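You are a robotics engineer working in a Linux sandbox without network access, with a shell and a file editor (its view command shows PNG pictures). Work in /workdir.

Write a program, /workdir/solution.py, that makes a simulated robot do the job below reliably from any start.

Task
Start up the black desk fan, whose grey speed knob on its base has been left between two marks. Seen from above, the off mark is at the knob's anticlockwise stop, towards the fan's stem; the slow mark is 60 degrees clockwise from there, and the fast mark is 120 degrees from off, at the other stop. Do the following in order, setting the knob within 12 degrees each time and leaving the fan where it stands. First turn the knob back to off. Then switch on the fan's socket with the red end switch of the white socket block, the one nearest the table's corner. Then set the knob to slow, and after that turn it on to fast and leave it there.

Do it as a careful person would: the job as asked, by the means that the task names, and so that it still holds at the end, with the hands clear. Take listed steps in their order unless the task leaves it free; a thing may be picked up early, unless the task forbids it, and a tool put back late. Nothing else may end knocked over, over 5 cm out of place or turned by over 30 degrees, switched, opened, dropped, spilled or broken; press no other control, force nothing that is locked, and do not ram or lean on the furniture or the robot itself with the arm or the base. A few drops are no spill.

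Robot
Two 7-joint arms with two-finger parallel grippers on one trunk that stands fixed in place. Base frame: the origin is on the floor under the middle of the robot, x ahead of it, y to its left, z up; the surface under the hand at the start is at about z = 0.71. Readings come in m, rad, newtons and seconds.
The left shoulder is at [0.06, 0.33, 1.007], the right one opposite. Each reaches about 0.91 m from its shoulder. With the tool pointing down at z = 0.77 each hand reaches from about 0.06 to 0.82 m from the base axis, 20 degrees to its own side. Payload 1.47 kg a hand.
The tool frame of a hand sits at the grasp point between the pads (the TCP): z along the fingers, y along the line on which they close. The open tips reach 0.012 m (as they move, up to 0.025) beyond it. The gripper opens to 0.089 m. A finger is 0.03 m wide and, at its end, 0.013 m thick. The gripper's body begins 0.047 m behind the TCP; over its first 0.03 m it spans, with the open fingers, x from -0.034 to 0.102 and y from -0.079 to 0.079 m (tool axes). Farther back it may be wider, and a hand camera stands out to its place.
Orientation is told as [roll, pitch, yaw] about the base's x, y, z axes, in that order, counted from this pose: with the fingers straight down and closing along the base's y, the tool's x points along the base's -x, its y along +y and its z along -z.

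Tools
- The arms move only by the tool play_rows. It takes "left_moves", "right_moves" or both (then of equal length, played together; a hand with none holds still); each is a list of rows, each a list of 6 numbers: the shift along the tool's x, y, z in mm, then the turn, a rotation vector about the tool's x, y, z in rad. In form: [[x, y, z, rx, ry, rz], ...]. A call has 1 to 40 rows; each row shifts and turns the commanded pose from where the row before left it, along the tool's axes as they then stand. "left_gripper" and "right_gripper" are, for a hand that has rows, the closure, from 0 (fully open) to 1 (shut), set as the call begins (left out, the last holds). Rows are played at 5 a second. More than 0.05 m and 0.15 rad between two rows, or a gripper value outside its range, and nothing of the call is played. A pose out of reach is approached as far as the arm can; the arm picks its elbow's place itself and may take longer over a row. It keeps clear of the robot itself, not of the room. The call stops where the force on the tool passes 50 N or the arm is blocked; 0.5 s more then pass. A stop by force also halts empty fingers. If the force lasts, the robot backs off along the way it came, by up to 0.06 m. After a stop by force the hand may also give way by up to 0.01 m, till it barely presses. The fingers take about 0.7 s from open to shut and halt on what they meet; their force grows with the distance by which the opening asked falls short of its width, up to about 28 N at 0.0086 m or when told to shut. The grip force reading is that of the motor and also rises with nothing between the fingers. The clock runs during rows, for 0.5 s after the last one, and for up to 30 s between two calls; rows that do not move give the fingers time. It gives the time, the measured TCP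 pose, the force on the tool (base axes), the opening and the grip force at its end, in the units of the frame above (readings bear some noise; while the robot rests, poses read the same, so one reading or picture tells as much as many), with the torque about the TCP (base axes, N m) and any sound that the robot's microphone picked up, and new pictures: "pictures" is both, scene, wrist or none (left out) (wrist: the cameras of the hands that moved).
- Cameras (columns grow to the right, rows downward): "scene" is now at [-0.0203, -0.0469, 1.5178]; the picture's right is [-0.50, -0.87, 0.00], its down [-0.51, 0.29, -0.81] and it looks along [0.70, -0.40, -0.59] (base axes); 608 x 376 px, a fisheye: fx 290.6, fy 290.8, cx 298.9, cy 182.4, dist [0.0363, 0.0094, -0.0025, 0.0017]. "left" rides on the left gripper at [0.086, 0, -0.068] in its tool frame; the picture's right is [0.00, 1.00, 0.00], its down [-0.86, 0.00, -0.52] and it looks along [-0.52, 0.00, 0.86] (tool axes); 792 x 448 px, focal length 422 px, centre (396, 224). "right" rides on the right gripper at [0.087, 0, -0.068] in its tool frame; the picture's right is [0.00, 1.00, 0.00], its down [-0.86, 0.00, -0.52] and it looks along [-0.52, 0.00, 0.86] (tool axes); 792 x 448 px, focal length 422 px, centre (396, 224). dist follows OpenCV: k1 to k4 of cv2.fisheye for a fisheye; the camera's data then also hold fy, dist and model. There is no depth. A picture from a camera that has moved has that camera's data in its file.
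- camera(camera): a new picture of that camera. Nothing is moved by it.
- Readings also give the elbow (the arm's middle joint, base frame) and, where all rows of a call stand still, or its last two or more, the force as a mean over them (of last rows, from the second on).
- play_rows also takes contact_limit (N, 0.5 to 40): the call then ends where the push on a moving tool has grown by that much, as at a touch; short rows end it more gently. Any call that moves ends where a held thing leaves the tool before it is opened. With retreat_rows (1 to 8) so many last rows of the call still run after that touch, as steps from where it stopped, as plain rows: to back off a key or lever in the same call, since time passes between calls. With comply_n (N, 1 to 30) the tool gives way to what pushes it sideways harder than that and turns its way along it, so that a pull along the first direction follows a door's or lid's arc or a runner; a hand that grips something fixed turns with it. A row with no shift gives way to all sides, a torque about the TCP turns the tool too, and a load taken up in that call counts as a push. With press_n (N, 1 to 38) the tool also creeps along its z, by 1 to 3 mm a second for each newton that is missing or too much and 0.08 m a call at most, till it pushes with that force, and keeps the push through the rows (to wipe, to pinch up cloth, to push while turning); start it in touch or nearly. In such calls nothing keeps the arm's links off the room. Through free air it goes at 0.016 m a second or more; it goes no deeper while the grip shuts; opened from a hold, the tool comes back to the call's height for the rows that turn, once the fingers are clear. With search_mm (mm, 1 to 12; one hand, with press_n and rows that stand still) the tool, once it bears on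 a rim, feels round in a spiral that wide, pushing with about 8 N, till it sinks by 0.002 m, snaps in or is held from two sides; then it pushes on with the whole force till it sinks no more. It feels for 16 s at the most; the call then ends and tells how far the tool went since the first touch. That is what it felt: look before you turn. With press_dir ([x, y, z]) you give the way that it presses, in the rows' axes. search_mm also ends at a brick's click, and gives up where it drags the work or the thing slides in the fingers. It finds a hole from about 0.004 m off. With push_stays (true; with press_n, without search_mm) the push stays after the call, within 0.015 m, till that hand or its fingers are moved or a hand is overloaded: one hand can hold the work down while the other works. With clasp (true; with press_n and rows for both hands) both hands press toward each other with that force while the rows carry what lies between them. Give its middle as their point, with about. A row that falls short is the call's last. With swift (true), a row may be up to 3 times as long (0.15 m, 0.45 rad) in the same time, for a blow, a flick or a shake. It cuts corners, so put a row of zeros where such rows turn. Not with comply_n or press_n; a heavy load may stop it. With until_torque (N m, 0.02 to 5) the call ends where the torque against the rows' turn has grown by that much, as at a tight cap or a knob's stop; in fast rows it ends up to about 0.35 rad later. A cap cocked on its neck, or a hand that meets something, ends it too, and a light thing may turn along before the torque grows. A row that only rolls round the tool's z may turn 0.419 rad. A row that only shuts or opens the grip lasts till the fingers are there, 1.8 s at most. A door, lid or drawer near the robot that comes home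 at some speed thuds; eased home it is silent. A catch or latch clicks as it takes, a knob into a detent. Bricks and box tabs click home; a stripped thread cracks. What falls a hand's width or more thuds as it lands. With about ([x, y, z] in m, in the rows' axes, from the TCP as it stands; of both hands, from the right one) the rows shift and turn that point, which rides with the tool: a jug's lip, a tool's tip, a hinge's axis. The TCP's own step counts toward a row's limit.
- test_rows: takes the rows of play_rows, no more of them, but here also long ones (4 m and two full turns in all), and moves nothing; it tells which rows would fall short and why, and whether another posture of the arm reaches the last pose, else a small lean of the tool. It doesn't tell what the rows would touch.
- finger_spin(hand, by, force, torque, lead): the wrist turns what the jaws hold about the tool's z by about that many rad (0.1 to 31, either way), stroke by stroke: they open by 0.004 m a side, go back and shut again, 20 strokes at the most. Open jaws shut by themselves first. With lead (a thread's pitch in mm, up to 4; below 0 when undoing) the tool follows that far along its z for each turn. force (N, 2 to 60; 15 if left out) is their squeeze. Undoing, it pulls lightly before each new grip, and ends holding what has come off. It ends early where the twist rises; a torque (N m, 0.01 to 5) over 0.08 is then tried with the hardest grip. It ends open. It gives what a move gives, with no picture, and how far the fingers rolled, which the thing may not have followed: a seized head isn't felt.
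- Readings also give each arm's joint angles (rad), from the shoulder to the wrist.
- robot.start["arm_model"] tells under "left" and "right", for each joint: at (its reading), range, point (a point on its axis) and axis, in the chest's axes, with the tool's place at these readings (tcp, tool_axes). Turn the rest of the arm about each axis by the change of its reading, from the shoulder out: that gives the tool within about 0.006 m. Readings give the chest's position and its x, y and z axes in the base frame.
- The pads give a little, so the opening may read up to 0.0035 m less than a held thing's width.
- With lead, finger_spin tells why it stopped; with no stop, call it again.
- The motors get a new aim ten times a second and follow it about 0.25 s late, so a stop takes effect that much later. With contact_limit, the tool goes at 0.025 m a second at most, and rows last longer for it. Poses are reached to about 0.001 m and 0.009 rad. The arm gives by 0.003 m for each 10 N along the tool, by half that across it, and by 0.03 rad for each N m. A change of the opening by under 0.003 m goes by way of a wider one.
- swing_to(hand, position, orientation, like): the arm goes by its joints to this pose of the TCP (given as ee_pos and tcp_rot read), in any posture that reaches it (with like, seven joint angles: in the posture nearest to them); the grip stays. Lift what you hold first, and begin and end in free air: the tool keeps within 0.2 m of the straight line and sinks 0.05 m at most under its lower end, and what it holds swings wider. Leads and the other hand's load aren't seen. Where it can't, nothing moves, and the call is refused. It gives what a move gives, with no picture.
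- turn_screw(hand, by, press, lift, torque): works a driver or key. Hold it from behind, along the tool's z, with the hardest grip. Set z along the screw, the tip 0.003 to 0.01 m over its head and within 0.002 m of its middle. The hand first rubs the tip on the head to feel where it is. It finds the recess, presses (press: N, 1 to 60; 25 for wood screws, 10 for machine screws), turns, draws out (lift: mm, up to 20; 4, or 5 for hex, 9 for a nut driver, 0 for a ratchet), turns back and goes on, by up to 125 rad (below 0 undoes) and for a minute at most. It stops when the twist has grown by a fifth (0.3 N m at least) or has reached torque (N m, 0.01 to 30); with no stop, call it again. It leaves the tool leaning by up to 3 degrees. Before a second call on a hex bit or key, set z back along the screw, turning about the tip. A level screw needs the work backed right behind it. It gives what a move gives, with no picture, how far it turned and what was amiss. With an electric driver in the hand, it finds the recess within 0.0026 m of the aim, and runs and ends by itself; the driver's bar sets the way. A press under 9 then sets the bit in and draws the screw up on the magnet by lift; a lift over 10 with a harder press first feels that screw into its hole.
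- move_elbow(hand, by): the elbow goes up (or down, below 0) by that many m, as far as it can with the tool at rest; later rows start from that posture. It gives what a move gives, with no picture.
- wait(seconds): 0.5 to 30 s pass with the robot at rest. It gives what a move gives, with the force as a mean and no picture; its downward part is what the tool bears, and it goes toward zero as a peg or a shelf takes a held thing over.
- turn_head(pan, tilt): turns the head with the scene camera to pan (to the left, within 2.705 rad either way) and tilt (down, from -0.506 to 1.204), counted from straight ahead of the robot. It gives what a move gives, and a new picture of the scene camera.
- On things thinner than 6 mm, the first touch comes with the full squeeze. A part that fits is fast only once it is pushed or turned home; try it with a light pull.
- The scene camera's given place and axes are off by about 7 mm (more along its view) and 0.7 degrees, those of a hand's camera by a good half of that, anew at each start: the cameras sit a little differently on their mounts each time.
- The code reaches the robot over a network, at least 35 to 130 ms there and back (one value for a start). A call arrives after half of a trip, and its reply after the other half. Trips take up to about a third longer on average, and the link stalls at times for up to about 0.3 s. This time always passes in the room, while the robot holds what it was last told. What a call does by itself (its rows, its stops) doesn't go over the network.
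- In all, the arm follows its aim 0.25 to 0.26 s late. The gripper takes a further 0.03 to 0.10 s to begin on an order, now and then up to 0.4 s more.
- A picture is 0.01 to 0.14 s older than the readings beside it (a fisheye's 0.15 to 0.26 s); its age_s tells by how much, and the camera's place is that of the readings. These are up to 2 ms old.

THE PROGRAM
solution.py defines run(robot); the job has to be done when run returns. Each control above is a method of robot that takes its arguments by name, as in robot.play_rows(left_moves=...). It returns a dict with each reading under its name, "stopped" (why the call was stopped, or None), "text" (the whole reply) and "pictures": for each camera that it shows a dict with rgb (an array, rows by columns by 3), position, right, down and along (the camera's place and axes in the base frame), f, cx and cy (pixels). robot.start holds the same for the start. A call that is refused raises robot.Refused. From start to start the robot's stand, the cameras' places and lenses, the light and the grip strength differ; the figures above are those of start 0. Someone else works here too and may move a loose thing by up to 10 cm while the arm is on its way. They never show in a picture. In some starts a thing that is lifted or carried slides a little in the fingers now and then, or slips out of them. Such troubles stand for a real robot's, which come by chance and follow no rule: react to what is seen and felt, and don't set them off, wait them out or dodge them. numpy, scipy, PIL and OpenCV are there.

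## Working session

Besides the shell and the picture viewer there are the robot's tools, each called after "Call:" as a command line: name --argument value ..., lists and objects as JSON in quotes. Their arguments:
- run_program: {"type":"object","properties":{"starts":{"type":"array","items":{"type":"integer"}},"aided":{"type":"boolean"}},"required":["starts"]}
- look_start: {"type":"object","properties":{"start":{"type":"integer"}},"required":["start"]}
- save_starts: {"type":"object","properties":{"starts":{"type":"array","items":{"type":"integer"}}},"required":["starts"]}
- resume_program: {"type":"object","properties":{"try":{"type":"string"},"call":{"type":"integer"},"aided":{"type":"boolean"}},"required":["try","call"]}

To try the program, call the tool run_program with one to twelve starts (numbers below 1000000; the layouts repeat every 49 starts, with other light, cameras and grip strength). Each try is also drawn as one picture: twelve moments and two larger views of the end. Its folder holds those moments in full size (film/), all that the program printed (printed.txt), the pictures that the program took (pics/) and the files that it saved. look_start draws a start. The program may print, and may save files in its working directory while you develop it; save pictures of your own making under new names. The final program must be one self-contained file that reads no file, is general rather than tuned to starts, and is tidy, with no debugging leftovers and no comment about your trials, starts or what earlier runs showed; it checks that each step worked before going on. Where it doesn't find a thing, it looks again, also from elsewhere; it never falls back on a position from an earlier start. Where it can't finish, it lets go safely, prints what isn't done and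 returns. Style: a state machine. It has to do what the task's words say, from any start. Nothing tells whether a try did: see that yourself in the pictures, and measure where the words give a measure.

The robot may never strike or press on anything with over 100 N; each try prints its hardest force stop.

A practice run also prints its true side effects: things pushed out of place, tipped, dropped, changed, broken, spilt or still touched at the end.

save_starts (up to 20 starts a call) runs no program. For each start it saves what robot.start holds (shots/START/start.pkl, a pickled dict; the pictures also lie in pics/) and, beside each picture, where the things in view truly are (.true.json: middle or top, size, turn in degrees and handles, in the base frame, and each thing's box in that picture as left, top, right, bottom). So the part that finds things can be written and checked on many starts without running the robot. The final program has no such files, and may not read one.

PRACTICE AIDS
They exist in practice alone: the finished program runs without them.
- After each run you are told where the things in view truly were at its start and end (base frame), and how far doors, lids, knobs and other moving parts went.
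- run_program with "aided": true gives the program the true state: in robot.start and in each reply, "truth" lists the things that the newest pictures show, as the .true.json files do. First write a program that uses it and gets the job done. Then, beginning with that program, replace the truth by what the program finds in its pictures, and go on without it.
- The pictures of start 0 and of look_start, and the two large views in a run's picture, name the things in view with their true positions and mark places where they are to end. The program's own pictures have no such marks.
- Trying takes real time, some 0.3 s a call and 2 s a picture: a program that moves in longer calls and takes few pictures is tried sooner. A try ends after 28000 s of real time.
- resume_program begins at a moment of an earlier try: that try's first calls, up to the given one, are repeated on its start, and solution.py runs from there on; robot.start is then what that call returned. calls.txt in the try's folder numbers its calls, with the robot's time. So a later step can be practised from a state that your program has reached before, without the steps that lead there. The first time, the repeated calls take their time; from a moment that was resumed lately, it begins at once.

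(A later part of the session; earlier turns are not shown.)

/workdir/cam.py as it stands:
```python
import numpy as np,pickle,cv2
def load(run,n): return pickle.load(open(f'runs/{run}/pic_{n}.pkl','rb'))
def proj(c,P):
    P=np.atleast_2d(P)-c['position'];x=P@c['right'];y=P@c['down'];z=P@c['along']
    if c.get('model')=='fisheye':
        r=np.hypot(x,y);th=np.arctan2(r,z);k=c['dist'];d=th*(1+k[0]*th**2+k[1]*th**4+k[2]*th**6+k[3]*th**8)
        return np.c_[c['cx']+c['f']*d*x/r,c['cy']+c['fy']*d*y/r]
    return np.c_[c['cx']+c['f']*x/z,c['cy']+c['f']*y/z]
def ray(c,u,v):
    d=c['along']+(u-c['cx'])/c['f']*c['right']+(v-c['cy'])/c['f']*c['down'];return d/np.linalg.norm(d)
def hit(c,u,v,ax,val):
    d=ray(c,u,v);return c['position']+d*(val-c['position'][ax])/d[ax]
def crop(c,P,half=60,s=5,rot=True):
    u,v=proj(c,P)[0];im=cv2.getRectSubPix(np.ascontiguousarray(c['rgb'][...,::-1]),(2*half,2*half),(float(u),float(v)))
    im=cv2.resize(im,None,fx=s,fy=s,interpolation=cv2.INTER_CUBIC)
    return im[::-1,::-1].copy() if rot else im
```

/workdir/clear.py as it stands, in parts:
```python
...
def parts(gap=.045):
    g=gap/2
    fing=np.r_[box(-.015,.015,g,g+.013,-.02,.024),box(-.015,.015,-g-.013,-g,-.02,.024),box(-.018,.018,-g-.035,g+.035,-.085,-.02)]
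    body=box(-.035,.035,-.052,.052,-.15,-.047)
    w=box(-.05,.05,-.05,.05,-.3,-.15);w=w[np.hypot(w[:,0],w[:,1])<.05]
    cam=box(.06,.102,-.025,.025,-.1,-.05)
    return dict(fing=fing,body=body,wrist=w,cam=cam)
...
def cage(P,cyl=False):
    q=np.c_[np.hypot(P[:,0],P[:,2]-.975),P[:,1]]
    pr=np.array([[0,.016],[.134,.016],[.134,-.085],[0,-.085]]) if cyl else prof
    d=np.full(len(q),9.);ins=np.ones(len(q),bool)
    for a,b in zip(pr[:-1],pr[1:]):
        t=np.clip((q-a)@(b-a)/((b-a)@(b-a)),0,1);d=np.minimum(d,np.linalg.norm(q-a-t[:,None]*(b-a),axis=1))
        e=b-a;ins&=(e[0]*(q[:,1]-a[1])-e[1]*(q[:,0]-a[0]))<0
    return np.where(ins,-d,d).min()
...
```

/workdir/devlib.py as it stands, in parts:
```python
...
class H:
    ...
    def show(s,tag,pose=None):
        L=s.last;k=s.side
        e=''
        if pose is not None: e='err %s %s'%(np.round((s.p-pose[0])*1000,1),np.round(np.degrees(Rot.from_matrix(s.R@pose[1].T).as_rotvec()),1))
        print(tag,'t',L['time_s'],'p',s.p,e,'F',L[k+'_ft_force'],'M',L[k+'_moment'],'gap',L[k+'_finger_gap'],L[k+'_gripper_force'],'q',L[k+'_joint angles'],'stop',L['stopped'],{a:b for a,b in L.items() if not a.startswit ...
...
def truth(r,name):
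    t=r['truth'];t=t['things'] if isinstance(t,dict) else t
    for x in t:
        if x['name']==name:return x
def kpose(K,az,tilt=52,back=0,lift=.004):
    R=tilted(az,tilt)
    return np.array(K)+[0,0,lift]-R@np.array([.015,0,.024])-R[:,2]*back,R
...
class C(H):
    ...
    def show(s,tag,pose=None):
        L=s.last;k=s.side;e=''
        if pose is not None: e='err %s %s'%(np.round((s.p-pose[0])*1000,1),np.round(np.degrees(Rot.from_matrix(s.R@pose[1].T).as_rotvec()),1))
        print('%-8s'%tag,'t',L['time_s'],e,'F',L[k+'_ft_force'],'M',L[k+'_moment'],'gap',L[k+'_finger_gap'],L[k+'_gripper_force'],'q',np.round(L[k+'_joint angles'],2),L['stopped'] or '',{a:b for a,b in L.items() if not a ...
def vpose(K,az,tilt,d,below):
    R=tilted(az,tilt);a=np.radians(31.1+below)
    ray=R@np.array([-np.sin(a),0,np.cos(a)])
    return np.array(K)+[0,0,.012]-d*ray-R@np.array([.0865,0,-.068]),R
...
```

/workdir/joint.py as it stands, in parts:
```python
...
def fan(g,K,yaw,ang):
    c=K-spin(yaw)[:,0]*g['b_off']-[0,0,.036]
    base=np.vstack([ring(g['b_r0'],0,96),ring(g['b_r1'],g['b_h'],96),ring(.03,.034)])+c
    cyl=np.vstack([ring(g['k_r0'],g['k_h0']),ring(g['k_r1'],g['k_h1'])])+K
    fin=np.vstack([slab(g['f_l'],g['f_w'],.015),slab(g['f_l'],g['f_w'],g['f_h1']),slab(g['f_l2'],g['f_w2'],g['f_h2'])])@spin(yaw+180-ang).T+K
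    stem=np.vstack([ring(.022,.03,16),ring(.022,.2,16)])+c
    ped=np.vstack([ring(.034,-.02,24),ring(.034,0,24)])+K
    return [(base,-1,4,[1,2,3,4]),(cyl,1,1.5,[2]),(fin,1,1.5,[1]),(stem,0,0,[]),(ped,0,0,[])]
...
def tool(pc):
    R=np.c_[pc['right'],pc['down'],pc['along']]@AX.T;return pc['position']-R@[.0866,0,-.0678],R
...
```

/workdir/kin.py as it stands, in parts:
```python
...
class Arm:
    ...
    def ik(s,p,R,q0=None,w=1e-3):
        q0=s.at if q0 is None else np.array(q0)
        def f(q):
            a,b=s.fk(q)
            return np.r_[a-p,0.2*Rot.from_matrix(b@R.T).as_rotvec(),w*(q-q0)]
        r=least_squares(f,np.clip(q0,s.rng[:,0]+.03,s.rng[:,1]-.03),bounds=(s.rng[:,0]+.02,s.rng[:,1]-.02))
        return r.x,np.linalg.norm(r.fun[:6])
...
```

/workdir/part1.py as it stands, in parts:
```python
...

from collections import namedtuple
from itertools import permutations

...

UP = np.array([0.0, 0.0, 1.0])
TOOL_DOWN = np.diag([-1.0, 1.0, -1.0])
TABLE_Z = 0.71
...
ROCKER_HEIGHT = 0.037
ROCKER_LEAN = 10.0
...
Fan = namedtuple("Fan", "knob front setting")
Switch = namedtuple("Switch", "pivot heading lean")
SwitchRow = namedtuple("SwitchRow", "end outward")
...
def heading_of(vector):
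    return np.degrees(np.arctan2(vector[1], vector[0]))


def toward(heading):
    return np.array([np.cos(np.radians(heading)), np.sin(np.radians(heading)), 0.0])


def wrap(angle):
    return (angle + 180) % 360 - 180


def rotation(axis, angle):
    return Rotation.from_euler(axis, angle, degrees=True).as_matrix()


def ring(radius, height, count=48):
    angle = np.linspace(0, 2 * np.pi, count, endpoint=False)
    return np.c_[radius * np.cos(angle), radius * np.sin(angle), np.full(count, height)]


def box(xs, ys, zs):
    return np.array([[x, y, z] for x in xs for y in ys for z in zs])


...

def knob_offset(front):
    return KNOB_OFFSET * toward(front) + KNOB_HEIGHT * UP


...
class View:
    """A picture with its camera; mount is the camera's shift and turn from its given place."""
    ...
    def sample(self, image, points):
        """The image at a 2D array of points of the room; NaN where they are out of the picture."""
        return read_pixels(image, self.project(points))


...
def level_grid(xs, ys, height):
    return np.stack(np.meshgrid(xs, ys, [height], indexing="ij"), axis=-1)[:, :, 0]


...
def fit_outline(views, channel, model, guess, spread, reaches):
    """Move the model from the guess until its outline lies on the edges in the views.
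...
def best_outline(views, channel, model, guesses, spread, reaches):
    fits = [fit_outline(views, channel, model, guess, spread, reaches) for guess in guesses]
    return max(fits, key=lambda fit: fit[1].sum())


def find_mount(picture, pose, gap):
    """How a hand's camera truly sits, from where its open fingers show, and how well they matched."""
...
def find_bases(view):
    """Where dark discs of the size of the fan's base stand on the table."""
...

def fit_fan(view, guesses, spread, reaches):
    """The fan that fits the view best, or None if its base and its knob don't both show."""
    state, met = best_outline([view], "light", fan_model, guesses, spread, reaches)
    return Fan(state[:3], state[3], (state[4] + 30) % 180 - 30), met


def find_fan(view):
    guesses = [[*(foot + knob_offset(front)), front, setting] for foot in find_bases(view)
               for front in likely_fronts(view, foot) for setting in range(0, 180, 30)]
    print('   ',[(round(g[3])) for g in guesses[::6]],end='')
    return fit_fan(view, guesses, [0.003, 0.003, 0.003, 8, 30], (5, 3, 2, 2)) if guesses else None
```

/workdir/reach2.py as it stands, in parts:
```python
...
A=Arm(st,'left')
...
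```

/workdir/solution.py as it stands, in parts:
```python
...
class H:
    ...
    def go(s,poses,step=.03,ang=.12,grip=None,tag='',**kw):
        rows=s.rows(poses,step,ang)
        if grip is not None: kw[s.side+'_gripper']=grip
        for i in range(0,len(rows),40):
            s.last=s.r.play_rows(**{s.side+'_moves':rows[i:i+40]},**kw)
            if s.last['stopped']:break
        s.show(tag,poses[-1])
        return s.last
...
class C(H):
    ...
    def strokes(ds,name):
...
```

```bash
cd /workdir && sed -i "/print('   ',\[(round/d" part1.py && cat > t4.py <<'E'
from part1 import *
import pickle,time,sys,json,glob
from devlib import truth
np.set_printoptions(precision=2,suppress=True,linewidth=200)
for s in range(49):
    st=pickle.load(open(f'shots/{s}/start.pkl','rb'))
    T=json.load(open(glob.glob(f'shots/{s}/pics/*scene.true.json')[0]));t=truth({'truth':T},'desk fan speed dial')
    r=find_fan(View(st['pictures']['scene']))
    if r is None: print(s,'none',t is not None,end=' ; ');continue
    f,met=r
    print(s,np.round((f.knob-t['pivot'])*1000).astype(int) if t else f.knob,'%.0f'%f.front,met[[0,3,4]].round(2),end=' ; ' if s%2 else '\n')
E
python3 t4.py
```

```text
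0 [ 3 -9  0] 87 [0.78 1.   0.47]
1 [18 13 -2] 89 [0.77 1.   0.88] ; 2 [14 -7  4] 87 [0.96 0.78 0.98]
3 [-12  -2  -3] 90 [0.95 0.98 0.35] ; 4 [14  1  0] 88 [1.   1.   0.38]
5 [15 -4  3] 89 [0.95 0.95 0.52] ; 6 [ 4 -1  2] 88 [0.96 0.72 1.  ]
7 [17 -1  4] 88 [0.98 0.87 0.94] ; 8 [ 50 -43   0] 20 [0.87 0.35 0.94]
9 [ 0 -2 -1] 88 [0.82 0.95 0.46] ; 10 [ 4 15 -4] 89 [0.98 0.95 0.39]
11 [ 5 -9  0] 88 [0.98 0.96 1.  ] ; 12 [-18   5  -3] 89 [0.98 1.   0.75]
13 [ 392 -105    4] 127 [0.51 0.8  1.  ] ; 14 [17  3  2] 87 [0.8  1.   0.85]
15 [-7 -7  4] 87 [0.95 1.   0.49] ; 16 [15  7  1] 88 [0.95 1.   1.  ]
17 [-3  9 -1] 88 [0.92 1.   1.  ] ; 18 [298 -11   4] 97 [0.57 1.   0.62]
19 [19 -2  6] 88 [0.92 1.   0.67] ; 20 [33 -6  5] 87 [0.98 1.   0.45]
21 [13 15  0] 87 [0.98 0.74 0.96] ; 22 [15  7  1] 88 [0.93 1.   0.61]
23 [ 366 -142    7] 139 [0.44 0.67 1.  ] ; 24 [  58 -106   -1] 330 [0.93 0.32 0.92]
25 [35 -3  2] 85 [0.76 0.91 0.85] ; 26 [12  4 -1] 88 [0.98 0.9  0.63]
27 [9 0 1] 88 [0.97 1.   0.53] ; 28 [ 9 -8  2] 88 [0.87 0.9  0.58]
29 [ 4 -3  2] 89 [0.96 1.   1.  ] ; 30 [ -1 -16   4] 87 [0.95 1.   0.76]
31 [ -1 -16  -1] 88 [1.   0.82 0.45] ; 32 [15  3  2] 87 [0.95 1.   0.79]
33 [-12  14  -5] 88 [0.99 0.72 0.8 ] ; 34 [ 3  3 -1] 87 [0.95 0.97 0.87]
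35 [-2 -5 -3] 89 [0.98 0.92 0.82] ; 36 [-16  -3  -4] 88 [0.97 0.82 0.38]
37 [  4 -15   0] 88 [0.98 1.   0.86] ; 38 [ 77 -36   2] 24 [0.99 0.4  1.  ]
39 [ 8 10  3] 87 [0.98 0.9  0.34] ; 40 [ 5 12  0] 89 [0.87 1.   0.33]
41 [25 -1  2] 88 [0.7  1.   0.64] ; 42 [11  5 -1] 87 [0.98 1.   0.52]
43 [  9 -10   0] 89 [0.73 1.   0.69] ; 44 [4 9 0] 89 [0.97 1.   0.54]
45 [ 2 14  3] 88 [0.86 1.   0.58] ; 46 [ 10 -12  -5] 89 [0.98 0.84 0.56]
47 [-17 -10  -2] 91 [0.7  1.   0.56] ; 48 [29 -6  4] 86 [0.92 1.   1.  ]
```

```bash
cd /workdir && python3 - <<'E'
s=open('part1.py').read()
a=s.index("def fit_fan(");
s=s[:a]+'''def fit_fan(view, guesses, spread, reaches, least_base):
    """The fan that fits the view best, or None if its base and its knob don't both show."""
    fits = [fit_outline([view], "light", fan_model, guess, spread, reaches) for guess in guesses]
    fits = [(state, met) for state, met in fits if met[BASE] > least_base and met[BODY] > 0.65]
    if not fits:
        return None
    state, met = max(fits, key=lambda fit: fit[1].sum())
    return Fan(state[:3], state[3], (state[4] + 30) % 180 - 30 if met[FIN] > 0.75 else None)


def find_fan(view):
    guesses = [[*(foot + knob_offset(front)), front, setting] for foot in find_bases(view)
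               for front in likely_fronts(view, foot) for setting in range(0, 180, 30)]
    return fit_fan(view, guesses, [0.003, 0.003, 0.003, 8, 30], (5, 3, 2, 2), least_base=0.6)


def refind_fan(view, fan):
    """The fan from close by, where the knob shows too flat to read; None if it isn't where it was."""
    near = fit_fan(view, [[*fan.knob, fan.front, fan.setting]], [0.003, 0.003, 0.003, 1, 3], (12, 6, 3, 2), 0.3)
    return near and fan._replace(knob=near.knob)


# ---------------------------------------------------------------- finding the switch

def red_spots(view, cell):
    """The middles of the red patches of a rocker's size that lie on something white."""
    xs, ys = np.arange(0.1, 1.0, cell), np.arange(-0.7, 0.7, cell)
    grid = level_grid(xs, ys, TABLE_Z + ROCKER_HEIGHT + 0.004)
    red = (np.nan_to_num(view.sample(view.red, grid)) > 0.2).astype(np.uint8)
    red = cv2.morphologyEx(red, cv2.MORPH_CLOSE, np.ones((2 * round(0.004 / cell) + 1,) * 2))
    _, _, stats, middles = cv2.connectedComponentsWithStats(red)
    spots = []
    for area, (column, row) in zip(stats[1:, cv2.CC_STAT_AREA] * cell ** 2, middles[1:]):
        spot = grid[0, 0] + [row * cell, column * cell, 0]
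        around = np.nan_to_num(view.sample(view.rgb, [spot + ring(0.03, 0)])[0])
        if 3e-4 < area < 1.8e-3 and np.median(around.min(axis=1)) > 0.4:
            spots.append(spot)
    return spots


def floor_beyond(view, spot, outward):
    """The share of the strip beyond a switch that has not the table's colour; None if it isn't in view."""
    strip = box(np.arange(0.1, 0.4, 0.01), np.arange(-0.05, 0.051, 0.01), (TABLE_Z - spot[2],))
    colours = view.sample(view.rgb, [strip @ rotation("z", heading_of(outward)).T + spot])[0]
    white = np.nanmedian(view.sample(view.rgb, [spot + ring(0.03, 0)])[0], axis=0)
    colours = colours[np.isfinite(colours).all(axis=1)] / white
    if len(colours) < len(strip) / 2:
        return None
    return np.mean(np.ptp(colours, axis=1) > 0.15 * colours.max(axis=1))


def find_switch_row(view):
    """The end of the evenly spaced row of red switches beyond which the table soon ends."""
    spots, row = red_spots(view, 0.002), []
    for first, second in permutations(spots, 2):
        pitch, chain = second - first, [first, second]
        while 0.05 < np.linalg.norm(pitch) < 0.13:
            onward = [s for s in spots if np.linalg.norm(s - chain[-1] - pitch) < 0.012]
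            if not onward:
                break
            chain.append(onward[0])
        row = max(row, chain, key=len)
    if len(row) < 3:
        return None
    along = toward(heading_of(row[-1] - row[0]))
    ends = [SwitchRow(row[-1], along), SwitchRow(row[0], -along)]
    floors = [floor_beyond(view, *end) for end in ends]
    print(len(row),np.round(np.array(floors,float),2),end=' ')
    if None in floors or abs(floors[0] - floors[1]) < 0.3:
        return None
    return ends[int(np.argmax(floors))]


def find_end_switch(view, row):
    """The last switch of the row in a hand camera's view from above, or None."""
    spots = [s for s in red_spots(view, 0.001) if np.linalg.norm(np.cross(s - row.end, row.outward)) < 0.05]
    if len(spots) < 2:
        return None
    spots.sort(key=lambda spot: spot @ row.outward)
    return SwitchRow(spots[-1], toward(heading_of(spots[-1] - spots[0])))


def read_switch(views, row):
    """The end switch from two views: its heading points to its I mark, and it leans above 0 when on."""
    guesses = [[*(row.end - 0.004 * UP), heading_of(row.outward) + 90, lean] for lean in (-ROCKER_LEAN, ROCKER_LEAN)]
    state, met = best_outline(views, "red", rocker_model, guesses, [0.005, 0.005, 0.005, 3, 10], (20, 10, 5, 3, 2, 2))
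    pivot, heading, lean = state[:3], state[3], state[4]
    face = rotation("z", heading) @ rotation("y", lean)
    middle_line = box(np.linspace(0.004, 0.013, 10), (0,), (0.0058,))
    redness = [views[0].sample(views[0].red, [(middle_line * [end, 1, 1]) @ face.T + pivot]).mean() for end in (1, -1)]
    print(met.round(2),np.round(redness,2),end=' ')
    return Switch(pivot, heading, lean) if redness[0] < redness[1] else Switch(pivot, heading + 180, -lean)
'''
s=s.replace("def knob_offset(","BASE, BODY, FIN = 0, 3, 4  # the places of these parts in fan_model\n\n\ndef knob_offset(")
open('part1.py','w').write(s)
E
cat > t5.py <<'E'
from part1 import *
import pickle,time,sys,json,glob
from devlib import truth
from cam import load
from joint import tool
np.set_printoptions(precision=2,suppress=True,linewidth=200)
for s in (0,1,2,8,16,27):
    d=load(f'010_start{s}','s');P=np.array(truth(d,'fourth socket switch')['pivot'])
    row=find_switch_row(View(d['pic']));print(s,np.round((row.end-P)*1000),row.outward.round(2))
    d=load(f'010_start{s}','s0a');m,q=find_mount(d['pic'],tool(d['pic']),.089);print('  mount',(m*1000).round(1),round(q,2))
    for k in 'ab':
        V=[View(load(f'010_start{s}',f's{i}{k}')['pic'],m) for i in (0,1)]
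        r=find_end_switch(V[0],row);print('  ',np.round((r.end-P)*1000),r.outward.round(3),end=' ')
        w=read_switch(V,r);print(np.round((w.pivot-P)*1000,1),round(w.heading,1),round(w.lean,1))
    d=load(f'010_start{s}','fl');m,q=find_mount(d['pic'],tool(d['pic']),.089)
    for i in range(4):
        d=load(f'010_start{s}',f'v{i}');f=find_fan(View(d['pic'],m));d=load(f'010_start{s}',f'p{i+1}');t=truth(d,'desk fan speed dial');K=np.array(t['pivot']);K[1]=np.floor(K[1]*20)/20+.0055
        n=refind_fan(View(d['pic'],m),f);print('   ',np.round((f.knob-K)*1000,1),'->',n and np.round((n.knob-K)*1000,1),fit_outline([View(d['pic'],m)],'light',fan_model,[*f.knob,f.front,f.setting],[.003]*3+[1,3],(12,6,3,2))[1].round(2))
for s in range(49):
    st=pickle.load(open(f'shots/{s}/start.pkl','rb'))
    T=json.load(open(glob.glob(f'shots/{s}/pics/*scene.true.json')[0]));t=truth({'truth':T},'fourth socket switch')
    r=find_switch_row(View(st['pictures']['scene']))
    print('S%d'%s,r and (np.round((r.end-t['pivot'])*1000).astype(int) if t else r.end),end=' ; ' if s%3 else '\n')
E
python3 t5.py
```

```text
4 [0.9 0. ] 0 [ 3. -7.  4.] [0. 1. 0.]
  mount [-3.7  3.1  1.7 -0.1 -1.4 -2.9] 0.94
   [-1.  1.  4.] [0. 1. 0.] [0.96] [0.08 0.43] [-0.6  1.  -0.5] 180.3 -10.3
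   [-2.  1.  4.] [-0.01  1.    0.  ] [0.96] [0.11 0.39] [-1.6  1.3  1.4] 180.3 6.8
    [-1.3 -0.6 -0.6] -> [0.1 0.1 0.3] [0.6  0.   0.   0.99 0.98]
    [ 0.3  0.3 -1.3] -> [ 0.  -0.  -0.2] [0.64 0.   0.   0.94 0.96]
    [-0.1  0.  -0.4] -> [-0.8 -0.1 -0.1] [0.57 0.   0.   0.88 0.93]
    [-0.4 -0.3 -0.6] -> [-0.5  0.4  0.2] [0.65 0.   0.   1.   0.97]
4 [0.9 0. ] 1 [11. 10.  4.] [0. 1. 0.]
  mount [ 3.9  0.7  6.7  0.3 -0.7 -2.9] 0.92
   [0. 1. 4.] [0. 1. 0.] [0.94] [-0.02  0.39] [ 0.6  0.9 -0.3] 179.9 -9.5
   [0. 1. 4.] [-0.  1.  0.] [0.97] [0.01 0.38] [0.1 1.1 1.1] 180.0 8.2
    [ 0.1 -0.4 -0.3] -> [-0.2  0.2  0.1] [0.64 0.   0.   0.99 0.96]
    [ 0.  -0.6 -0.7] -> [ 0.4 -0.3 -0.3] [0.37 0.   0.   0.88 0.94]
    [-0.3 -0.3 -1. ] -> [0.1 0.4 0.2] [0.55 0.   0.   0.86 0.9 ]
    [-0.2 -0.5 -0.4] -> [-0.1  0.1  0. ] [0.58 0.   0.   0.98 0.95]
4 [0.9 0. ] 2 [ 7. -8.  4.] [0.01 1.   0.  ]
  mount [ 0.1  4.6  8.2 -0.1 -0.9 -1.8] 0.97
   [-1. -0.  4.] [-0.  1.  0.] [0.96] [0.05 0.42] [-0.4 -0.   0.2] 180.2 -10.1
   [-1.  0.  4.] [-0.01  1.    0.  ] [0.96] [0.05 0.41] [-0.8  0.1  1.8] 180.2 7.7
    [-0.7 -0.8  0.9] -> [-0.7  0.4  0.6] [0.63 0.   0.   1.   0.97]
    [-1.4 -0.6  0.1] -> [-0.7  0.4  0.4] [0.57 0.   0.   0.98 0.97]
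    [-1.4 -0.3 -0. ] -> [-0.9  0.5  0.8] [0.63 0.   0.   0.89 0.9 ]
    [-1.4 -1.2  0.3] -> [-0.8  0.5  0.9] [0.67 0.   0.   0.93 0.96]
4 [0.  0.9] 8 [ 2. -5.  4.] [-0.01  1.   -0.  ]
  mount [-4.5 -1.3  7.6  0.4 -0.9 -3.4] 0.94
   [1. 0. 4.] [0. 1. 0.] [0.82] [0.08 0.45] [ 0.8  0.1 -1.1] 181.1 -8.9
   [ 0. -0.  4.] [-0.  1.  0.] [0.99] [0.1  0.45] [ 0.7 -0.5 -0.6] 180.0 9.3
    [-0.4 -0.9  0.7] -> [-0.6 -0.1  0.3] [0.65 0.   0.   1.   0.95]
    [-1.  -0.1  0.3] -> [-0.3 -0.5  0.4] [0.48 0.   0.   0.71 0.77]
    [-0.8 -1.2  0.5] -> [-0.8 -0.2  0.8] [0.42 0.   0.   0.76 0.87]
    [-0.7 -1.3 -0. ] -> [-0.7 -0.3  0.4] [0.47 0.   0.   0.76 0.85]
4 [0.9 0. ] 16 [11.  9.  4.] [0.01 1.   0.  ]
  mount [ 1.  -1.9 -1.7  0.5 -0.6 -4. ] 0.94
   [0. 0. 4.] [0.01 1.   0.  ] [0.99] [0.08 0.49] [ 0.6 -0.   0.2] 179.8 -9.2
   [-0. -0.  4.] [0. 1. 0.] [0.98] [0.13 0.46] [-0.3 -0.1  1.7] 179.9 7.6
    [ 0.2  0.3 -0.3] -> [-0.1  0.4  0.2] [0.65 0.   0.   1.   0.97]
    [ 0.4  0.1 -0.7] -> [-0.4 -0.  -0. ] [0.6  0.   0.   0.92 0.97]
    [-0.1  0.4 -0.4] -> [-0.5  0.5  0.2] [0.54 0.   0.   0.88 0.92]
    [-1.2 -0.9 -1.2] -> [-0.5  0.1  0.5] [0.66 0.   0.   1.   0.95]
4 [0.9 0. ] 27 [ 8. -1.  4.] [0.01 1.   0.  ]
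  mount [ 2.1 -2.  -0.7  0.2  0.9  3.3] 0.94
   [-1.  1.  4.] [-0.  1.  0.] [0.97] [0.14 0.52] [-0.5  0.6  0.6] 180.3 -9.8
   [-1.  1.  4.] [-0.01  1.    0.  ] [0.98] [0.16 0.5 ] [-0.6  0.7  0.9] 180.3 7.7
    [-0.5 -0.2 -0.4] -> [-0.1 -0.5  0.4] [0.71 0.   0.   0.98 0.96]
    [-0.5 -0.7 -0.2] -> [-0.3 -0.7 -0. ] [0.48 0.   0.   0.83 0.83]
    [-0.7 -0.4 -0.5] -> [-0.  -0.8  0.2] [0.35 0.   0.   0.83 0.82]
    [-0.5 -1.  -0.6] -> [ 0.2 -0.8  0.7] [0.46 0.   0.   0.83 0.83]
4 [nan  0.] S0 None
4 [0.9 0. ] S1 [15 10  4] ; 4 [0.9 0. ] S2 [ 8 -5  4] ; 4 [0.9 0. ] S3 [-11   0   4]
4 [0.9 0. ] S4 [9 3 4] ; 4 [0.9 0. ] S5 [11 -4  4] ; 4 [0.9 0. ] S6 [-1 -1  4]
4 [0.9 0. ] S7 [14 -1  4] ; 4 [0.  0.9] S8 [-8 -4  4] ; 4 [0.9 0. ] S9 [-3  0  4]
4 [0.  0.9] S10 [ 3 11  4] ; 4 [0.9 0. ] S11 [ 4 -5  4] ; 4 [0.  0.9] S12 [-15   4   4]
4 [0.  0.9] S13 [3 8 4] ; 4 [0.9 0. ] S14 [8 4 4] ; 4 [0.9 0. ] S15 [-11  -5   4]
4 [0.9 0. ] S16 [12  9  4] ; 4 [nan 0.9] S17 None ; 4 [0.9 0. ] S18 [14 -7  4]
4 [0.9 0. ] S19 [12 -2  4] ; 4 [0.9 0. ] S20 [23 -3  4] ; 4 [0.  0.9] S21 [ 4 11  4]
4 [0.9 0. ] S22 [10  6  4] ; 4 [0.9 0. ] S23 [ 0 -8  4] ; 4 [0.9 0. ] S24 [ 2 -2  4]
4 [0.88 0.  ] S25 [19 -1  4] ; 4 [0.9 0. ] S26 [7 1 4] ; 4 [0.9 0. ] S27 [7 1 4]
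4 [0.9 0. ] S28 [ 3 -8  4] ; 4 [0.9 0. ] S29 [ 2 -3  4] ; 4 [0.9 0. ] S30 [-3 -9  4]
4 [0.9 0. ] S31 [ -6 -14   4] ; 4 [0.9 0. ] S32 [10  4  4] ; 4 [0.9 0. ] S33 [-14  12   4]
4 [0.9 0. ] S34 [-1  4  4] ; 4 [0.9 0. ] S35 [-4 -4  4] ; 4 [0.9 0. ] S36 [-17  -3   4]
4 [0.9 0. ] S37 [  1 -12   4] ; 4 [0.9 0. ] S38 [15  3  4] ; 4 [0.9 0. ] S39 [2 9 4]
4 [0.  0.9] S40 [1 8 4] ; 4 [0.  0.9] S41 [15 -3  4] ; 4 [0.9 0. ] S42 [7 4 4]
4 [0.  0.9] S43 [  4 -14   4] ; 4 [0.9 0. ] S44 [2 8 4] ; 4 [0.  0.9] S45 [-1 11  4]
4 [0.9 0. ] S46 [ 8 -8  4] ; 4 [0.9 0. ] S47 [-12 -10   4] ; 4 [0.9 0. ] S48 [16 -3  4]
```

```bash
cd /workdir && cat > c2.py <<'E'
from clear import *
from devlib import kpose,vpose
K=np.array([0,0,.746])
for tilt in (48,52,56,60):
  s=''
  for az in range(90,185,10):
    c=9;fl=9
    for back in (0,.025,.05,.1,.14):
        p,R=kpose(K,az,tilt,back);A=np.concatenate([v@R.T+p for v in parts(.048).values()]);c=min(c,cage(A));fl=min(fl,A[:,2].min()-.71)
    s+=' %d:%3d'%(az,1000*c)
  print(tilt,s,'floor',int(fl*1000))
from scipy.spatial.transform import Slerp
V=vpose(K,135,15,.31,9);print(V[0])
for az in (105,118,128,138,150,160):
    B=kpose(K,az,52,.14);o=[]
    for t in np.linspace(0,1,6):
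        p=V[0]*(1-t)+B[0]*t;R=Slerp([0,1],Rot.from_matrix([V[1],B[1]]))(t).as_matrix()
        o.append(int(1000*cage(np.concatenate([v@R.T+p for v in parts(.089).values()]))))
    print(az,B[0].round(3),o)
E
python3 c2.py; grep -rhi "fall short\|would" runs/*/printed.txt | cut -c1-420 | sort | uniq | head -8; grep -rh "test_rows" ex*.py | head -3
```

```text
48  90: 30 100: 29 110: 26 120: 21 130: 15 140:  8 150:  1 160: -6 170:-12 180:-18 floor 24
52  90: 35 100: 34 110: 31 120: 26 130: 21 140: 15 150:  8 160:  1 170: -2 180: -7 floor 17
56  90: 40 100: 39 110: 36 120: 32 130: 26 140: 21 150: 15 160: 10 170:  5 180:  2 floor 9
60  90: 46 100: 45 110: 42 120: 37 130: 32 140: 26 150: 21 160: 17 170: 13 180: 10 floor 1
[-0.1083  0.1083  0.8921]
105 [-0.031  0.116  0.863] [57, 64, 69, 70, 72, 76]
118 [-0.056  0.106  0.863] [57, 62, 66, 64, 63, 62]
128 [-0.074  0.095  0.863] [57, 60, 63, 59, 55, 52]
138 [-0.089  0.08   0.863] [57, 57, 57, 54, 48, 42]
150 [-0.104  0.06   0.863] [57, 53, 48, 45, 38, 31]
160 [-0.113  0.041  0.863] [57, 48, 40, 35, 30, 22]
left hand would fall short: row 5, 6 (row 5: the arm is stretched; short by 0.006 m and 0.087 rad; another posture of the arm reaches the last pose)
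    print(robot.test_rows(left_moves=h.rows([at(135,40,.12),at(120,40,.12)]))['text'])
```

```bash
cd /workdir && cat reach2.py | head -30; cat > c3.py <<'E'
from kin import *
from devlib import kpose
st=pickle.load(open('shots/0/start.pkl','rb'));A=Arm(st,'left')
q0=[-0.17,1.23,0.66,1.12,0.43,0.65,1.51]
for K in ((.78,.0555),(.78,-.0445),(.73,.0055),(.83,.0055),(.78,.0055),(.88,0.0055),(.68,.0055),(.83,-.09)):
    o=[]
    for az in (105,110,115,118,122,128,138,146):
        p,R=kpose(np.array([*K,.746]),az);w=p-R[:,2]*.2468-A.pt[1];d=w;ax=d@A.ax[0];rad=np.linalg.norm(d-ax*A.ax[0])
        q,e=A.ik(p,R,q0);o.append('%d:%.2f/%.0f'%(az,q[3],e*1000))
    print(K,o)
print(A.rng)
E
python3 c3.py
```

```text
from clear import *
st=pickle.load(open('shots/0/start.pkl','rb'))
A=Arm(st,'left')
np.set_printoptions(precision=2,suppress=True,linewidth=200)
S=np.array([.06,.33,1.007])
for k in ([.83,.0055,0],[.78,-.044,0],[.78,.055,0],[.73,.006,0]):
  for tilt,flip in ((52,0),(85,1)):
    print(k,tilt,flip)
    q=np.array([.3,1,0,1,0.5,1,2.0 if not flip else -1.5])
    for az in (105,110,115,120,125,130,140,150):
        p,R=pose(az,tilt,flip);p=p+k
        w=p-R[:,2]*.2468-S;ax=w@R[:,2];rad=np.sqrt(w@w-ax*ax)
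        q,e=A.ik(p,R,q)
        print('   ',az,'slack mm %.0f'%(1000*(.6489-np.hypot(ax,rad-.076))),q,round(e*1000,1),A.fk(q,True)[2][3])
(0.78, 0.0555) ['105:1.12/0', '110:1.22/0', '115:1.31/0', '118:1.35/0', '122:1.39/0', '128:1.44/0', '138:1.49/0', '146:1.49/0']
(0.78, -0.0445) ['105:0.89/0', '110:1.02/0', '115:1.11/0', '118:1.15/0', '122:1.19/0', '128:1.23/0', '138:1.25/0', '146:1.23/0']
(0.73, 0.0055) ['105:1.40/0', '110:1.47/0', '115:1.52/0', '118:1.55/0', '122:1.58/0', '128:1.62/0', '138:1.64/0', '146:1.63/0']
(0.83, 0.0055) ['105:0.40/11', '110:0.40/1', '115:0.73/0', '118:0.83/0', '122:0.92/0', '128:1.01/0', '138:1.08/0', '146:1.09/0']
(0.78, 0.0055) ['105:1.03/0', '110:1.14/0', '115:1.22/0', '118:1.26/0', '122:1.31/0', '128:1.35/0', '138:1.38/0', '146:1.37/0']
(0.88, 0.0055) ['105:0.40/48', '110:0.40/39', '115:0.40/31', '118:0.40/26', '122:0.40/21', '128:0.40/13', '138:0.40/4', '146:0.47/0']
(0.68, 0.0055) ['105:1.66/0', '110:1.72/0', '115:1.76/0', '118:1.79/0', '122:1.81/0', '128:1.85/0', '138:1.87/0', '146:1.85/0']
(0.83, -0.09) ['105:0.40/32', '110:0.40/24', '115:0.40/17', '118:0.40/13', '122:0.40/8', '128:0.40/2', '138:0.62/0', '146:0.66/0']
[[-3.0543  3.0543]
 [-2.0246  2.0595]
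 [-3.0543  3.0543]
 [-0.0524  3.1591]
 [-3.0543  3.0543]
 [-1.6581  3.1067]
 [-3.0543  3.0543]]
```

```bash
cd /workdir && python3 - <<'E'
s=open('part1.py').read()
s=s.replace("    print(len(row),np.round(np.array(floors,float),2),end=' ')\n","").replace("    print(met.round(2),np.round(redness,2),end=' ')\n","    if met[0] < 0.6 or abs(redness[0] - redness[1]) < 0.1 or abs(lean) < ROCKER_LEAN / 3:\n        return None\n")
s=s.replace("def fit_fan(view, guesses, spread, reaches, least_base):","def fit_fan(view, guesses, spread, reaches, least):").replace("if met[BASE] > least_base and met[BODY] > 0.65]","if np.all(met[[BASE, BODY]] > least)]").replace("least_base=0.6)","least=(0.6, 0.65))")
s=s.replace("""    near = fit_fan(view, [[*fan.knob, fan.front, fan.setting]], [0.003, 0.003, 0.003, 1, 3], (12, 6, 3, 2), 0.3)
""","""    guess = [*fan.knob, fan.front, fan.setting]
    near = fit_fan(view, [guess], [0.003, 0.003, 0.003, 1, 3], (12, 6, 3, 2), least=(0.2, 0.55))
""")
open('part1.py','w').write(s)
E
cat > part2.py <<'E'


# ---------------------------------------------------------------- the hands

def pointing(heading, tilt):
    """Tool axes with the wrist leaning from upright toward the heading, the camera on its lower side."""
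    return rotation("z", heading) @ rotation("y", tilt) @ np.diag([1.0, -1.0, -1.0])


def viewing_pose(fan, bearing, back=0.0):
    """The camera looks down on the knob past the cage; bearing counts from the fan's front."""
    heading = fan.front + bearing
    return Pose(fan.knob + (0.153 + back) * toward(heading) + (0.146 + back / 3) * UP, pointing(heading, 15))


def gripping_pose(fan, bearing, back=0.0):
    """The hand slants in under the cage, the lowest corners of its pads just over the pedestal."""
    axes = pointing(fan.front + bearing, GRIP_TILT)
    return Pose(fan.knob + 0.004 * UP - axes @ [FINGER_HALF_WIDTH, 0, FINGER_TIP + back], axes)


def rows_through(pose, goals, step):
    rows = []
    for goal in goals:
        shift = goal.position - pose.position
        turn = Rotation.from_matrix(pose.axes.T @ goal.axes).as_rotvec()
        count = int(np.ceil(max(np.linalg.norm(shift) / step, np.linalg.norm(turn) / 0.12, 1)))
        for done in np.arange(count) / count:
            axes = pose.axes @ Rotation.from_rotvec(turn * done).as_matrix()
            rows.append((np.r_[1000 * axes.T @ shift, turn] / count).tolist())
        pose = goal
    return rows


class Hand:
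    def __init__(self, robot, side):
        self.robot, self.side, self.reply = robot, side, robot.start
        self.mount, self.mount_match = np.zeros(6), 0.5

    def reading(self, name):
        return self.reply[f"{self.side}_{name}"]

    @property
    def pose(self):
        turn = Rotation.from_euler("xyz", self.reading("tcp_rot")).as_matrix()
        return Pose(np.array(self.reading("ee_pos")), turn @ TOOL_DOWN)

    @property
    def heading(self):
        return heading_of(self.pose.axes[:, 0])

    def play(self, rows, gap=None, **options):
        """Play the rows; False if they were stopped."""
        if gap is not None:
            options[f"{self.side}_gripper"] = 1 - gap / OPEN_GAP
        for first in range(0, len(rows), 40):
            self.reply = self.robot.play_rows(**{f"{self.side}_moves": rows[first:first + 40]}, **options)
            if self.reply["stopped"]:
                return False
        return True

    def move(self, *goals, step=0.03, **options):
        """Go through the poses in straight lines; False if the tool didn't arrive."""
        played = self.play(rows_through(self.pose, goals, step), **options)
        return played and np.linalg.norm(self.pose.position - goals[-1].position) < 0.008

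    def ease(self, *goals, **options):
        """As move, but slowly, and ending at the lightest touch."""
        return self.move(*goals, contact_limit=TOUCH, **options)

    def can_reach(self, *goals):
        rows = rows_through(self.pose, goals, 0.03)
        return "fall short" not in self.robot.test_rows(**{f"{self.side}_moves": rows})["text"]

    def roll_to(self, heading):
        """Roll the upright tool to the heading, the way round that leaves the wrist room to lean in."""
        short_way = np.radians(wrap(self.heading - heading))
        wrist = self.reading("joint angles")[6]
        roll = min(short_way + 2 * np.pi * np.array([-1, 0, 1]), key=lambda r: abs(wrist - r - WRIST_RESERVE))
        count = int(abs(roll) / 0.4) + 1
        return self.play([[0, 0, 0, 0, 0, float(roll / count)]] * count)

    def turn_about(self, point, angle):
        """Swing the tool anticlockwise round the upright line through the point, giving way to what it holds."""
        position, axes = self.pose
        count = int(abs(angle) / 2.5) + 1
        row = [0, 0, 0, *(axes.T @ UP * np.radians(angle) / count).tolist()]
        return self.play([row] * count, about=(axes.T @ (point - position)).tolist(), comply_n=GIVE)

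    def look(self):
        """Settle and take a picture; open fingers in it also tell how the camera sits."""
        self.play([STILL], pictures="wrist")
        picture, gap = self.reply["pictures"][self.side], self.reading("finger_gap")
        if self.mount_match < 0.8 and gap > OPEN_GAP - 0.002:
            mount, match = find_mount(picture, self.pose, gap)
            if match > self.mount_match:
                self.mount, self.mount_match = mount, match
        return View(picture, self.mount)


# ---------------------------------------------------------------- the state machine

class State(Enum):
    NEXT_STEP = auto()
    SURVEY = auto()
    SEEK_FAN = auto()
    READ_KNOB = auto()
    REACH_KNOB = auto()
    STROKE = auto()
    LEAVE_KNOB = auto()
    READ_SWITCH = auto()
    PRESS_SWITCH = auto()
    CLEAR = auto()
    END = auto()


# How often a state may be entered within one step of the job, and what it means if that isn't enough.
PATIENCE = {
    State.SURVEY: (3, "the fan or its switch can't be made out"),
    State.SEEK_FAN: (8, "the hand's camera doesn't find the fan"),
    State.READ_KNOB: (12, "the knob can't be read"),
    State.REACH_KNOB: (5, "the knob doesn't come to its mark"),
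    State.READ_SWITCH: (8, "the switch can't be read"),
    State.PRESS_SWITCH: (3, "the switch doesn't go on"),
}


class CannotFinish(Exception):
    pass


class FanJob:
    """Each state is the method of the same name; it returns the state that follows."""

    def __init__(self, robot):
        self.robot = robot
        self.left, self.right = Hand(robot, "left"), Hand(robot, "right")
        self.steps = list(STEPS)
        self.visits = Counter()
        self.fan = self.row = self.switch = None
        self.strokes, self.bearing, self.at_knob = [], 0.0, False

    def run(self):
        state = State.NEXT_STEP
        while state is not State.END:
            try:
                self.count_visit(state)
                state = getattr(self, state.name.lower())()
            except (CannotFinish, self.robot.Refused) as trouble:
                print(f"Stopping: {trouble}")
                state = State.END if state is State.CLEAR else State.CLEAR
        for step in self.steps:
            print(f"Not done: {step.name}")

    def count_visit(self, state):
        self.visits[state] += 1
        if state in PATIENCE and self.visits[state] > PATIENCE[state][0]:
            raise CannotFinish(PATIENCE[state][1])

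    def step_done(self, evidence):
        print(f"Done: {self.steps.pop(0).name} ({evidence})")
        self.visits.clear()
        return State.NEXT_STEP

    def next_step(self):
        if not self.steps:
            return State.CLEAR
        if self.steps[0].setting is None:
            return State.READ_SWITCH if self.row else State.SURVEY
        if not self.fan:
            return State.SURVEY
        close_by = np.linalg.norm(self.left.pose.position - self.fan.knob) < 0.25
        return State.READ_KNOB if close_by else State.SEEK_FAN

    # -- finding things from afar

    def park(self, hand, wider=0.0):
        side = 1 if hand is self.left else -1
        place = np.array([0.39, side * (0.35 + wider), TABLE_Z + 0.34])
        if not hand.move(Pose(place, pointing(hand.heading, 0)), gap=OPEN_GAP) and hand.reply["stopped"]:
            raise CannotFinish(f"the {hand.side} hand's way is blocked")

    def overviews(self):
        for pan, tilt in HEAD_POSES:
            yield View(self.robot.turn_head(pan=pan, tilt=tilt)["pictures"]["scene"])
        yield self.left.look()
        yield self.right.look()

    def survey(self):
        for hand in (self.left, self.right):
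            self.park(hand, wider=0.07 * (self.visits[State.SURVEY] - 1))
        self.fan = self.row = None
        for view in self.overviews():
            self.fan = self.fan or find_fan(view)
            self.row = self.row or find_switch_row(view)
            if self.fan and self.row:
                break
        else:
            return State.NEXT_STEP
        return State.NEXT_STEP

    # -- the knob

    def seek_fan(self):
        """Look from far enough off that it is safe even if the fan has been moved."""
        bearing = VIEW_BEARINGS[(self.visits[State.SEEK_FAN] - 1) % len(VIEW_BEARINGS)]
        if self.left.pose.axes[2, 2] < -0.99 and not self.left.roll_to(self.fan.front + bearing):
            return State.SURVEY
        if not self.left.ease(viewing_pose(self.fan, bearing, back=0.14), gap=OPEN_GAP):
            return State.SURVEY
        fan = find_fan(self.left.look())
        if not fan:
            return State.SURVEY
        self.fan = fan
        return State.READ_KNOB

    def read_knob(self):
        expected = self.fan
        for bearing in VIEW_BEARINGS:
            if not self.left.ease(viewing_pose(expected, bearing), gap=OPEN_GAP):
                return State.SEEK_FAN
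            fan = find_fan(self.left.look())
            if not fan:
                return State.SEEK_FAN
            self.fan = fan
            if np.linalg.norm(fan.knob - expected.knob) > 0.02:
                return State.SEEK_FAN
            if fan.setting is not None:
                if abs(fan.setting - self.steps[0].setting) < KNOB_TOLERANCE:
                    return self.step_done(f"it reads {round(fan.setting)} degrees")
                return State.REACH_KNOB
        return State.SEEK_FAN

    def lowest_bearing(self):
        """The bearing nearest the fan's front, where the cage leaves most room, that is well within reach."""
        farther = self.fan._replace(knob=self.fan.knob + 0.006 * toward(heading_of(self.fan.knob)))
        for low in GRIP_BEARINGS:
            arc = [gripping_pose(farther, bearing) for bearing in np.linspace(low, low + LONGEST_STROKE, 4)]
            if self.left.can_reach(gripping_pose(farther, low, back=CLEAR_OF_CAGE), *arc):
                return low
        raise CannotFinish("the knob is out of reach")

    def reach_knob(self):
        anticlockwise = self.fan.setting - self.steps[0].setting
        count = int(abs(anticlockwise) / LONGEST_STROKE) + 1
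        self.strokes = [anticlockwise / count] * count
        self.bearing = self.lowest_bearing() + max(0, -self.strokes[0])
        if not self.left.ease(gripping_pose(self.fan, self.bearing, back=CLEAR_OF_CAGE), gap=LOOSE_GAP):
            return State.SEEK_FAN
        self.at_knob = True
        if not self.left.ease(gripping_pose(self.fan, self.bearing, back=0.05)):
            return State.LEAVE_KNOB
        fan = refind_fan(self.left.look(), self.fan)
        if not fan:
            return State.LEAVE_KNOB
        self.fan = fan
        return State.STROKE

    def stroke(self):
        """Bring the loose fingers round the knob, pinch it lightly, turn it and let go."""
        angle = self.strokes.pop()
        now = wrap(self.left.heading - self.fan.front)
        way = np.linspace(now, self.bearing, int(abs(now - self.bearing) / 3) + 2)[1:]
        if not self.left.ease(*(gripping_pose(self.fan, bearing) for bearing in way)):
            return State.LEAVE_KNOB
        pinched = self.left.play([STILL] * 5, gap=PINCH_GAP, comply_n=GIVE)
        held = pinched and PINCH_GAP + 0.001 < self.left.reading("finger_gap") < PINCH_GAP + 0.008
        turned = held and self.left.turn_about(self.fan.knob, angle)
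        self.left.play([STILL], gap=LOOSE_GAP)
        return State.STROKE if turned and self.strokes else State.LEAVE_KNOB

    def leave_knob(self):
        bearing = wrap(self.left.heading - self.fan.front)
        if not self.left.ease(gripping_pose(self.fan, bearing, back=CLEAR_OF_CAGE)):
            position, axes = self.left.pose
            if not self.left.ease(Pose(position + 0.1 * toward(self.fan.front), axes)):
                raise CannotFinish("the left hand's way back from the knob is blocked")
        self.at_knob = False
        return State.READ_KNOB

    # -- the switch

    def over_switch(self, place, out, height):
        """The hand upright over a place, its x along the rocker and toward the robot, moved out that way."""
        heading = heading_of(self.row.outward) + 90
        if toward(heading) @ place > 0:
            heading += 180
        return Pose(place + out * toward(heading) + height * UP, pointing(heading, 0))

    def read_switch(self):
        for higher in (0.0, 0.04):
            if not self.right.move(self.over_switch(self.row.end, -0.02, 0.155 + higher), gap=OPEN_GAP):
                break
            above = self.right.look()
            row = find_end_switch(above, self.row)
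            if not row:
                continue
            self.row = row
            if not self.right.move(self.over_switch(row.end, 0.06, 0.085 + higher)):
                break
            self.switch = read_rocker([above, self.right.look()], row)
            if self.switch and self.switch.lean > 0:
                self.park(self.right)
                return self.step_done("its I end is down")
            if self.switch:
                return State.PRESS_SWITCH
        return State.SURVEY

    def press_switch(self):
        """Push the I end down with the edge of the shut fingers, a little harder at each attempt."""
        spot = self.switch.pivot + (0.009 + FINGER_HALF_WIDTH) * toward(self.switch.heading) + FINGER_TIP * UP
        if self.right.move(self.over_switch(spot, 0, 0.026), gap=0):
            push = TOUCH * self.visits[State.PRESS_SWITCH]
            self.right.move(self.over_switch(spot, 0, -0.001), step=0.001, contact_limit=push)
        position, axes = self.right.pose
        self.right.move(Pose(position + 0.06 * UP, axes))
        return State.READ_SWITCH

    # -- the end

    def clear(self):
        if self.at_knob:
            self.left.play([STILL], gap=LOOSE_GAP)
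            self.leave_knob()
        self.park(self.left)
        self.park(self.right)
        return State.END


def run(robot):
    FanJob(robot).run()
E
python3 - <<'E'
s=open('/workdir/part1.py').read()
s=s.replace("from collections import namedtuple\n","from collections import Counter, namedtuple\nfrom enum import Enum, auto\n").replace("def read_switch(","def read_rocker(")
a=s.index("UP = np.array");b=s.index("# ------")
s=s[:a]+'''Pose = namedtuple("Pose", "position axes")
Part = namedtuple("Part", "corners contrast")
Fan = namedtuple("Fan", "knob front setting")
SwitchRow = namedtuple("SwitchRow", "end outward")
Switch = namedtuple("Switch", "pivot heading lean")
Step = namedtuple("Step", "name setting")

STEPS = (Step("turn the knob to off", 0), Step("switch on the fan's socket", None),
         Step("set the knob to slow", 60), Step("turn the knob on to fast", 120))
KNOB_TOLERANCE = 6

UP = np.array([0.0, 0.0, 1.0])
TABLE_Z = 0.71

# The fan's knob stands on a round pedestal on the base, in front of the stem.
BASE_RADIUS = 0.1034
KNOB_OFFSET = 0.0645
KNOB_HEIGHT = 0.036

# A rocker switch: the height of its pivot over the table, and how far it leans either way.
ROCKER_HEIGHT = 0.037
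ROCKER_LEAN = 10

# The robot.
TOOL_DOWN = np.diag([-1.0, 1.0, -1.0])
FINGER_HALF_WIDTH, FINGER_TIP = 0.015, 0.024
OPEN_GAP, LOOSE_GAP, PINCH_GAP = 0.089, 0.048, 0.028
TOUCH, GIVE = 4.0, 1.5  # N, both less than it takes to slide the fan
WRIST_RESERVE = 1.2  # rad by which the last joint winds back as the hand leans in
STILL = [0, 0, 0, 0, 0, 0]
HEAD_POSES = ((0, 0.8), (-0.35, 0.8), (0.35, 0.8), (0, 0.55), (0, 1.05))  # pan and tilt in rad

# The way to the knob; bearings count anticlockwise from the fan's front.
VIEW_BEARINGS = (45, 30, 55)
GRIP_BEARINGS = (18, 28, 35)
GRIP_TILT = 52
LONGEST_STROKE = 21
CLEAR_OF_CAGE = 0.14


'''+s[b:]
open('/workdir/solution.py','w').write(s+open('/workdir/part2.py').read())
E
python3 -c "import solution" && wc solution.py
```

```text
  720  3819 32489 solution.py
```

Call:
run_program --starts '[53]'

```text
start 53: the program ran to its end; ended at 236 s after 100 calls; force stops 0; side effects: none; picture: runs/011_start53/film.png
truly, at the start (base frame, m): desk fan speed dial middle [0.78, 0.005, 0.757], turned to 30.0 degrees (shut 0.0, open 120.0); fourth socket switch middle [0.345, 0.0, 0.75], turned to -10.0 degrees (shut -10.0, open 10.0); glue gun plug middle [0.415, -0.18, 0.758], turned 90.0 degrees; laptop adapter plug middle [0.415, -0.09, 0.758], turned 90.0 degrees; second socket switch middle [0.345, -0.18, 0.75], turned to -10.0 degrees (shut -10.0, open 10.0); soldering iron plug middle [0.415, -0.27, 0.758], turned 90.0 degrees; third socket switch middle [0.345, -0.09, 0.75], turned to -10.0 degrees (shut -10.0, open 10.0); first socket switch middle [0.345, -0.27, 0.75], turned to -10.0 degrees (shut -10.0, open 10.0); desk fan plug middle [0.415, 0.0, 0.758], turned 90.0 degrees
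truly, at the end (base frame, m): desk fan speed dial middle [0.779, 0.005, 0.757], turned to 120.0 degrees (shut 0.0, open 120.0); fourth socket switch middle [0.343, 0.0, 0.75], turned to 10.0 degrees (shut -10.0, open 10.0); soldering iron plug middle [0.415, -0.27, 0.758], turned 90.0 degrees; first socket switch middle [0.345, -0.27, 0.75], turned to -10.0 degrees (shut -10.0, open 10.0); glue gun plug middle [0.415, -0.18, 0.758], turned 90.0 degrees; second socket switch middle [0.345, -0.18, 0.75], turned to -10.0 degrees (shut -10.0, open 10.0); laptop adapter plug middle [0.415, -0.09, 0.758], turned 90.0 degrees; third socket switch middle [0.345, -0.09, 0.75], turned to -10.0 degrees (shut -10.0, open 10.0); solder reel middle [0.6, -0.5, 0.724], turned 90.0 degrees; glue gun cord middle [0.456, -0.597, 0.717]; desk fan plug middle [0.415, 0.0, 0.758], turned 90.0 degrees
truly, parts that move: desk fan speed dial turns from 0 (shut) to 120 (open) degrees: 30 at the start, 0 to 120 on the way, 120 at the end; fourth socket switch turns from -10 (shut) to 10 (open) degrees: -10 at the start, -10 to 10 on the way, 10 at the end; second socket switch turns from -10 (shut) to 10 (open) degrees: -10 at the start, -10 to -10 on the way, -10 at the end; third socket switch turns from -10 (shut) to 10 (open) degrees: -10 at the start, -10 to -10 on the way, -10 at the end; first socket switch turns from -10 (shut) to 10 (open) degrees: -10 at the start, -10 to -10 on the way, -10 at the end; desk fan vanes turns from 0 (shut) to 180 (open) degrees: 0.3 at the start, 0.3 to 182592 on the way, 182592 at the end
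Done: turn the knob to off (it reads 0 degrees)
Done: switch on the fan's socket (its I end is down)
Done: set the knob to slow (it reads 60 degrees)
Done: turn the knob on to fast (it reads 118 degrees)
```

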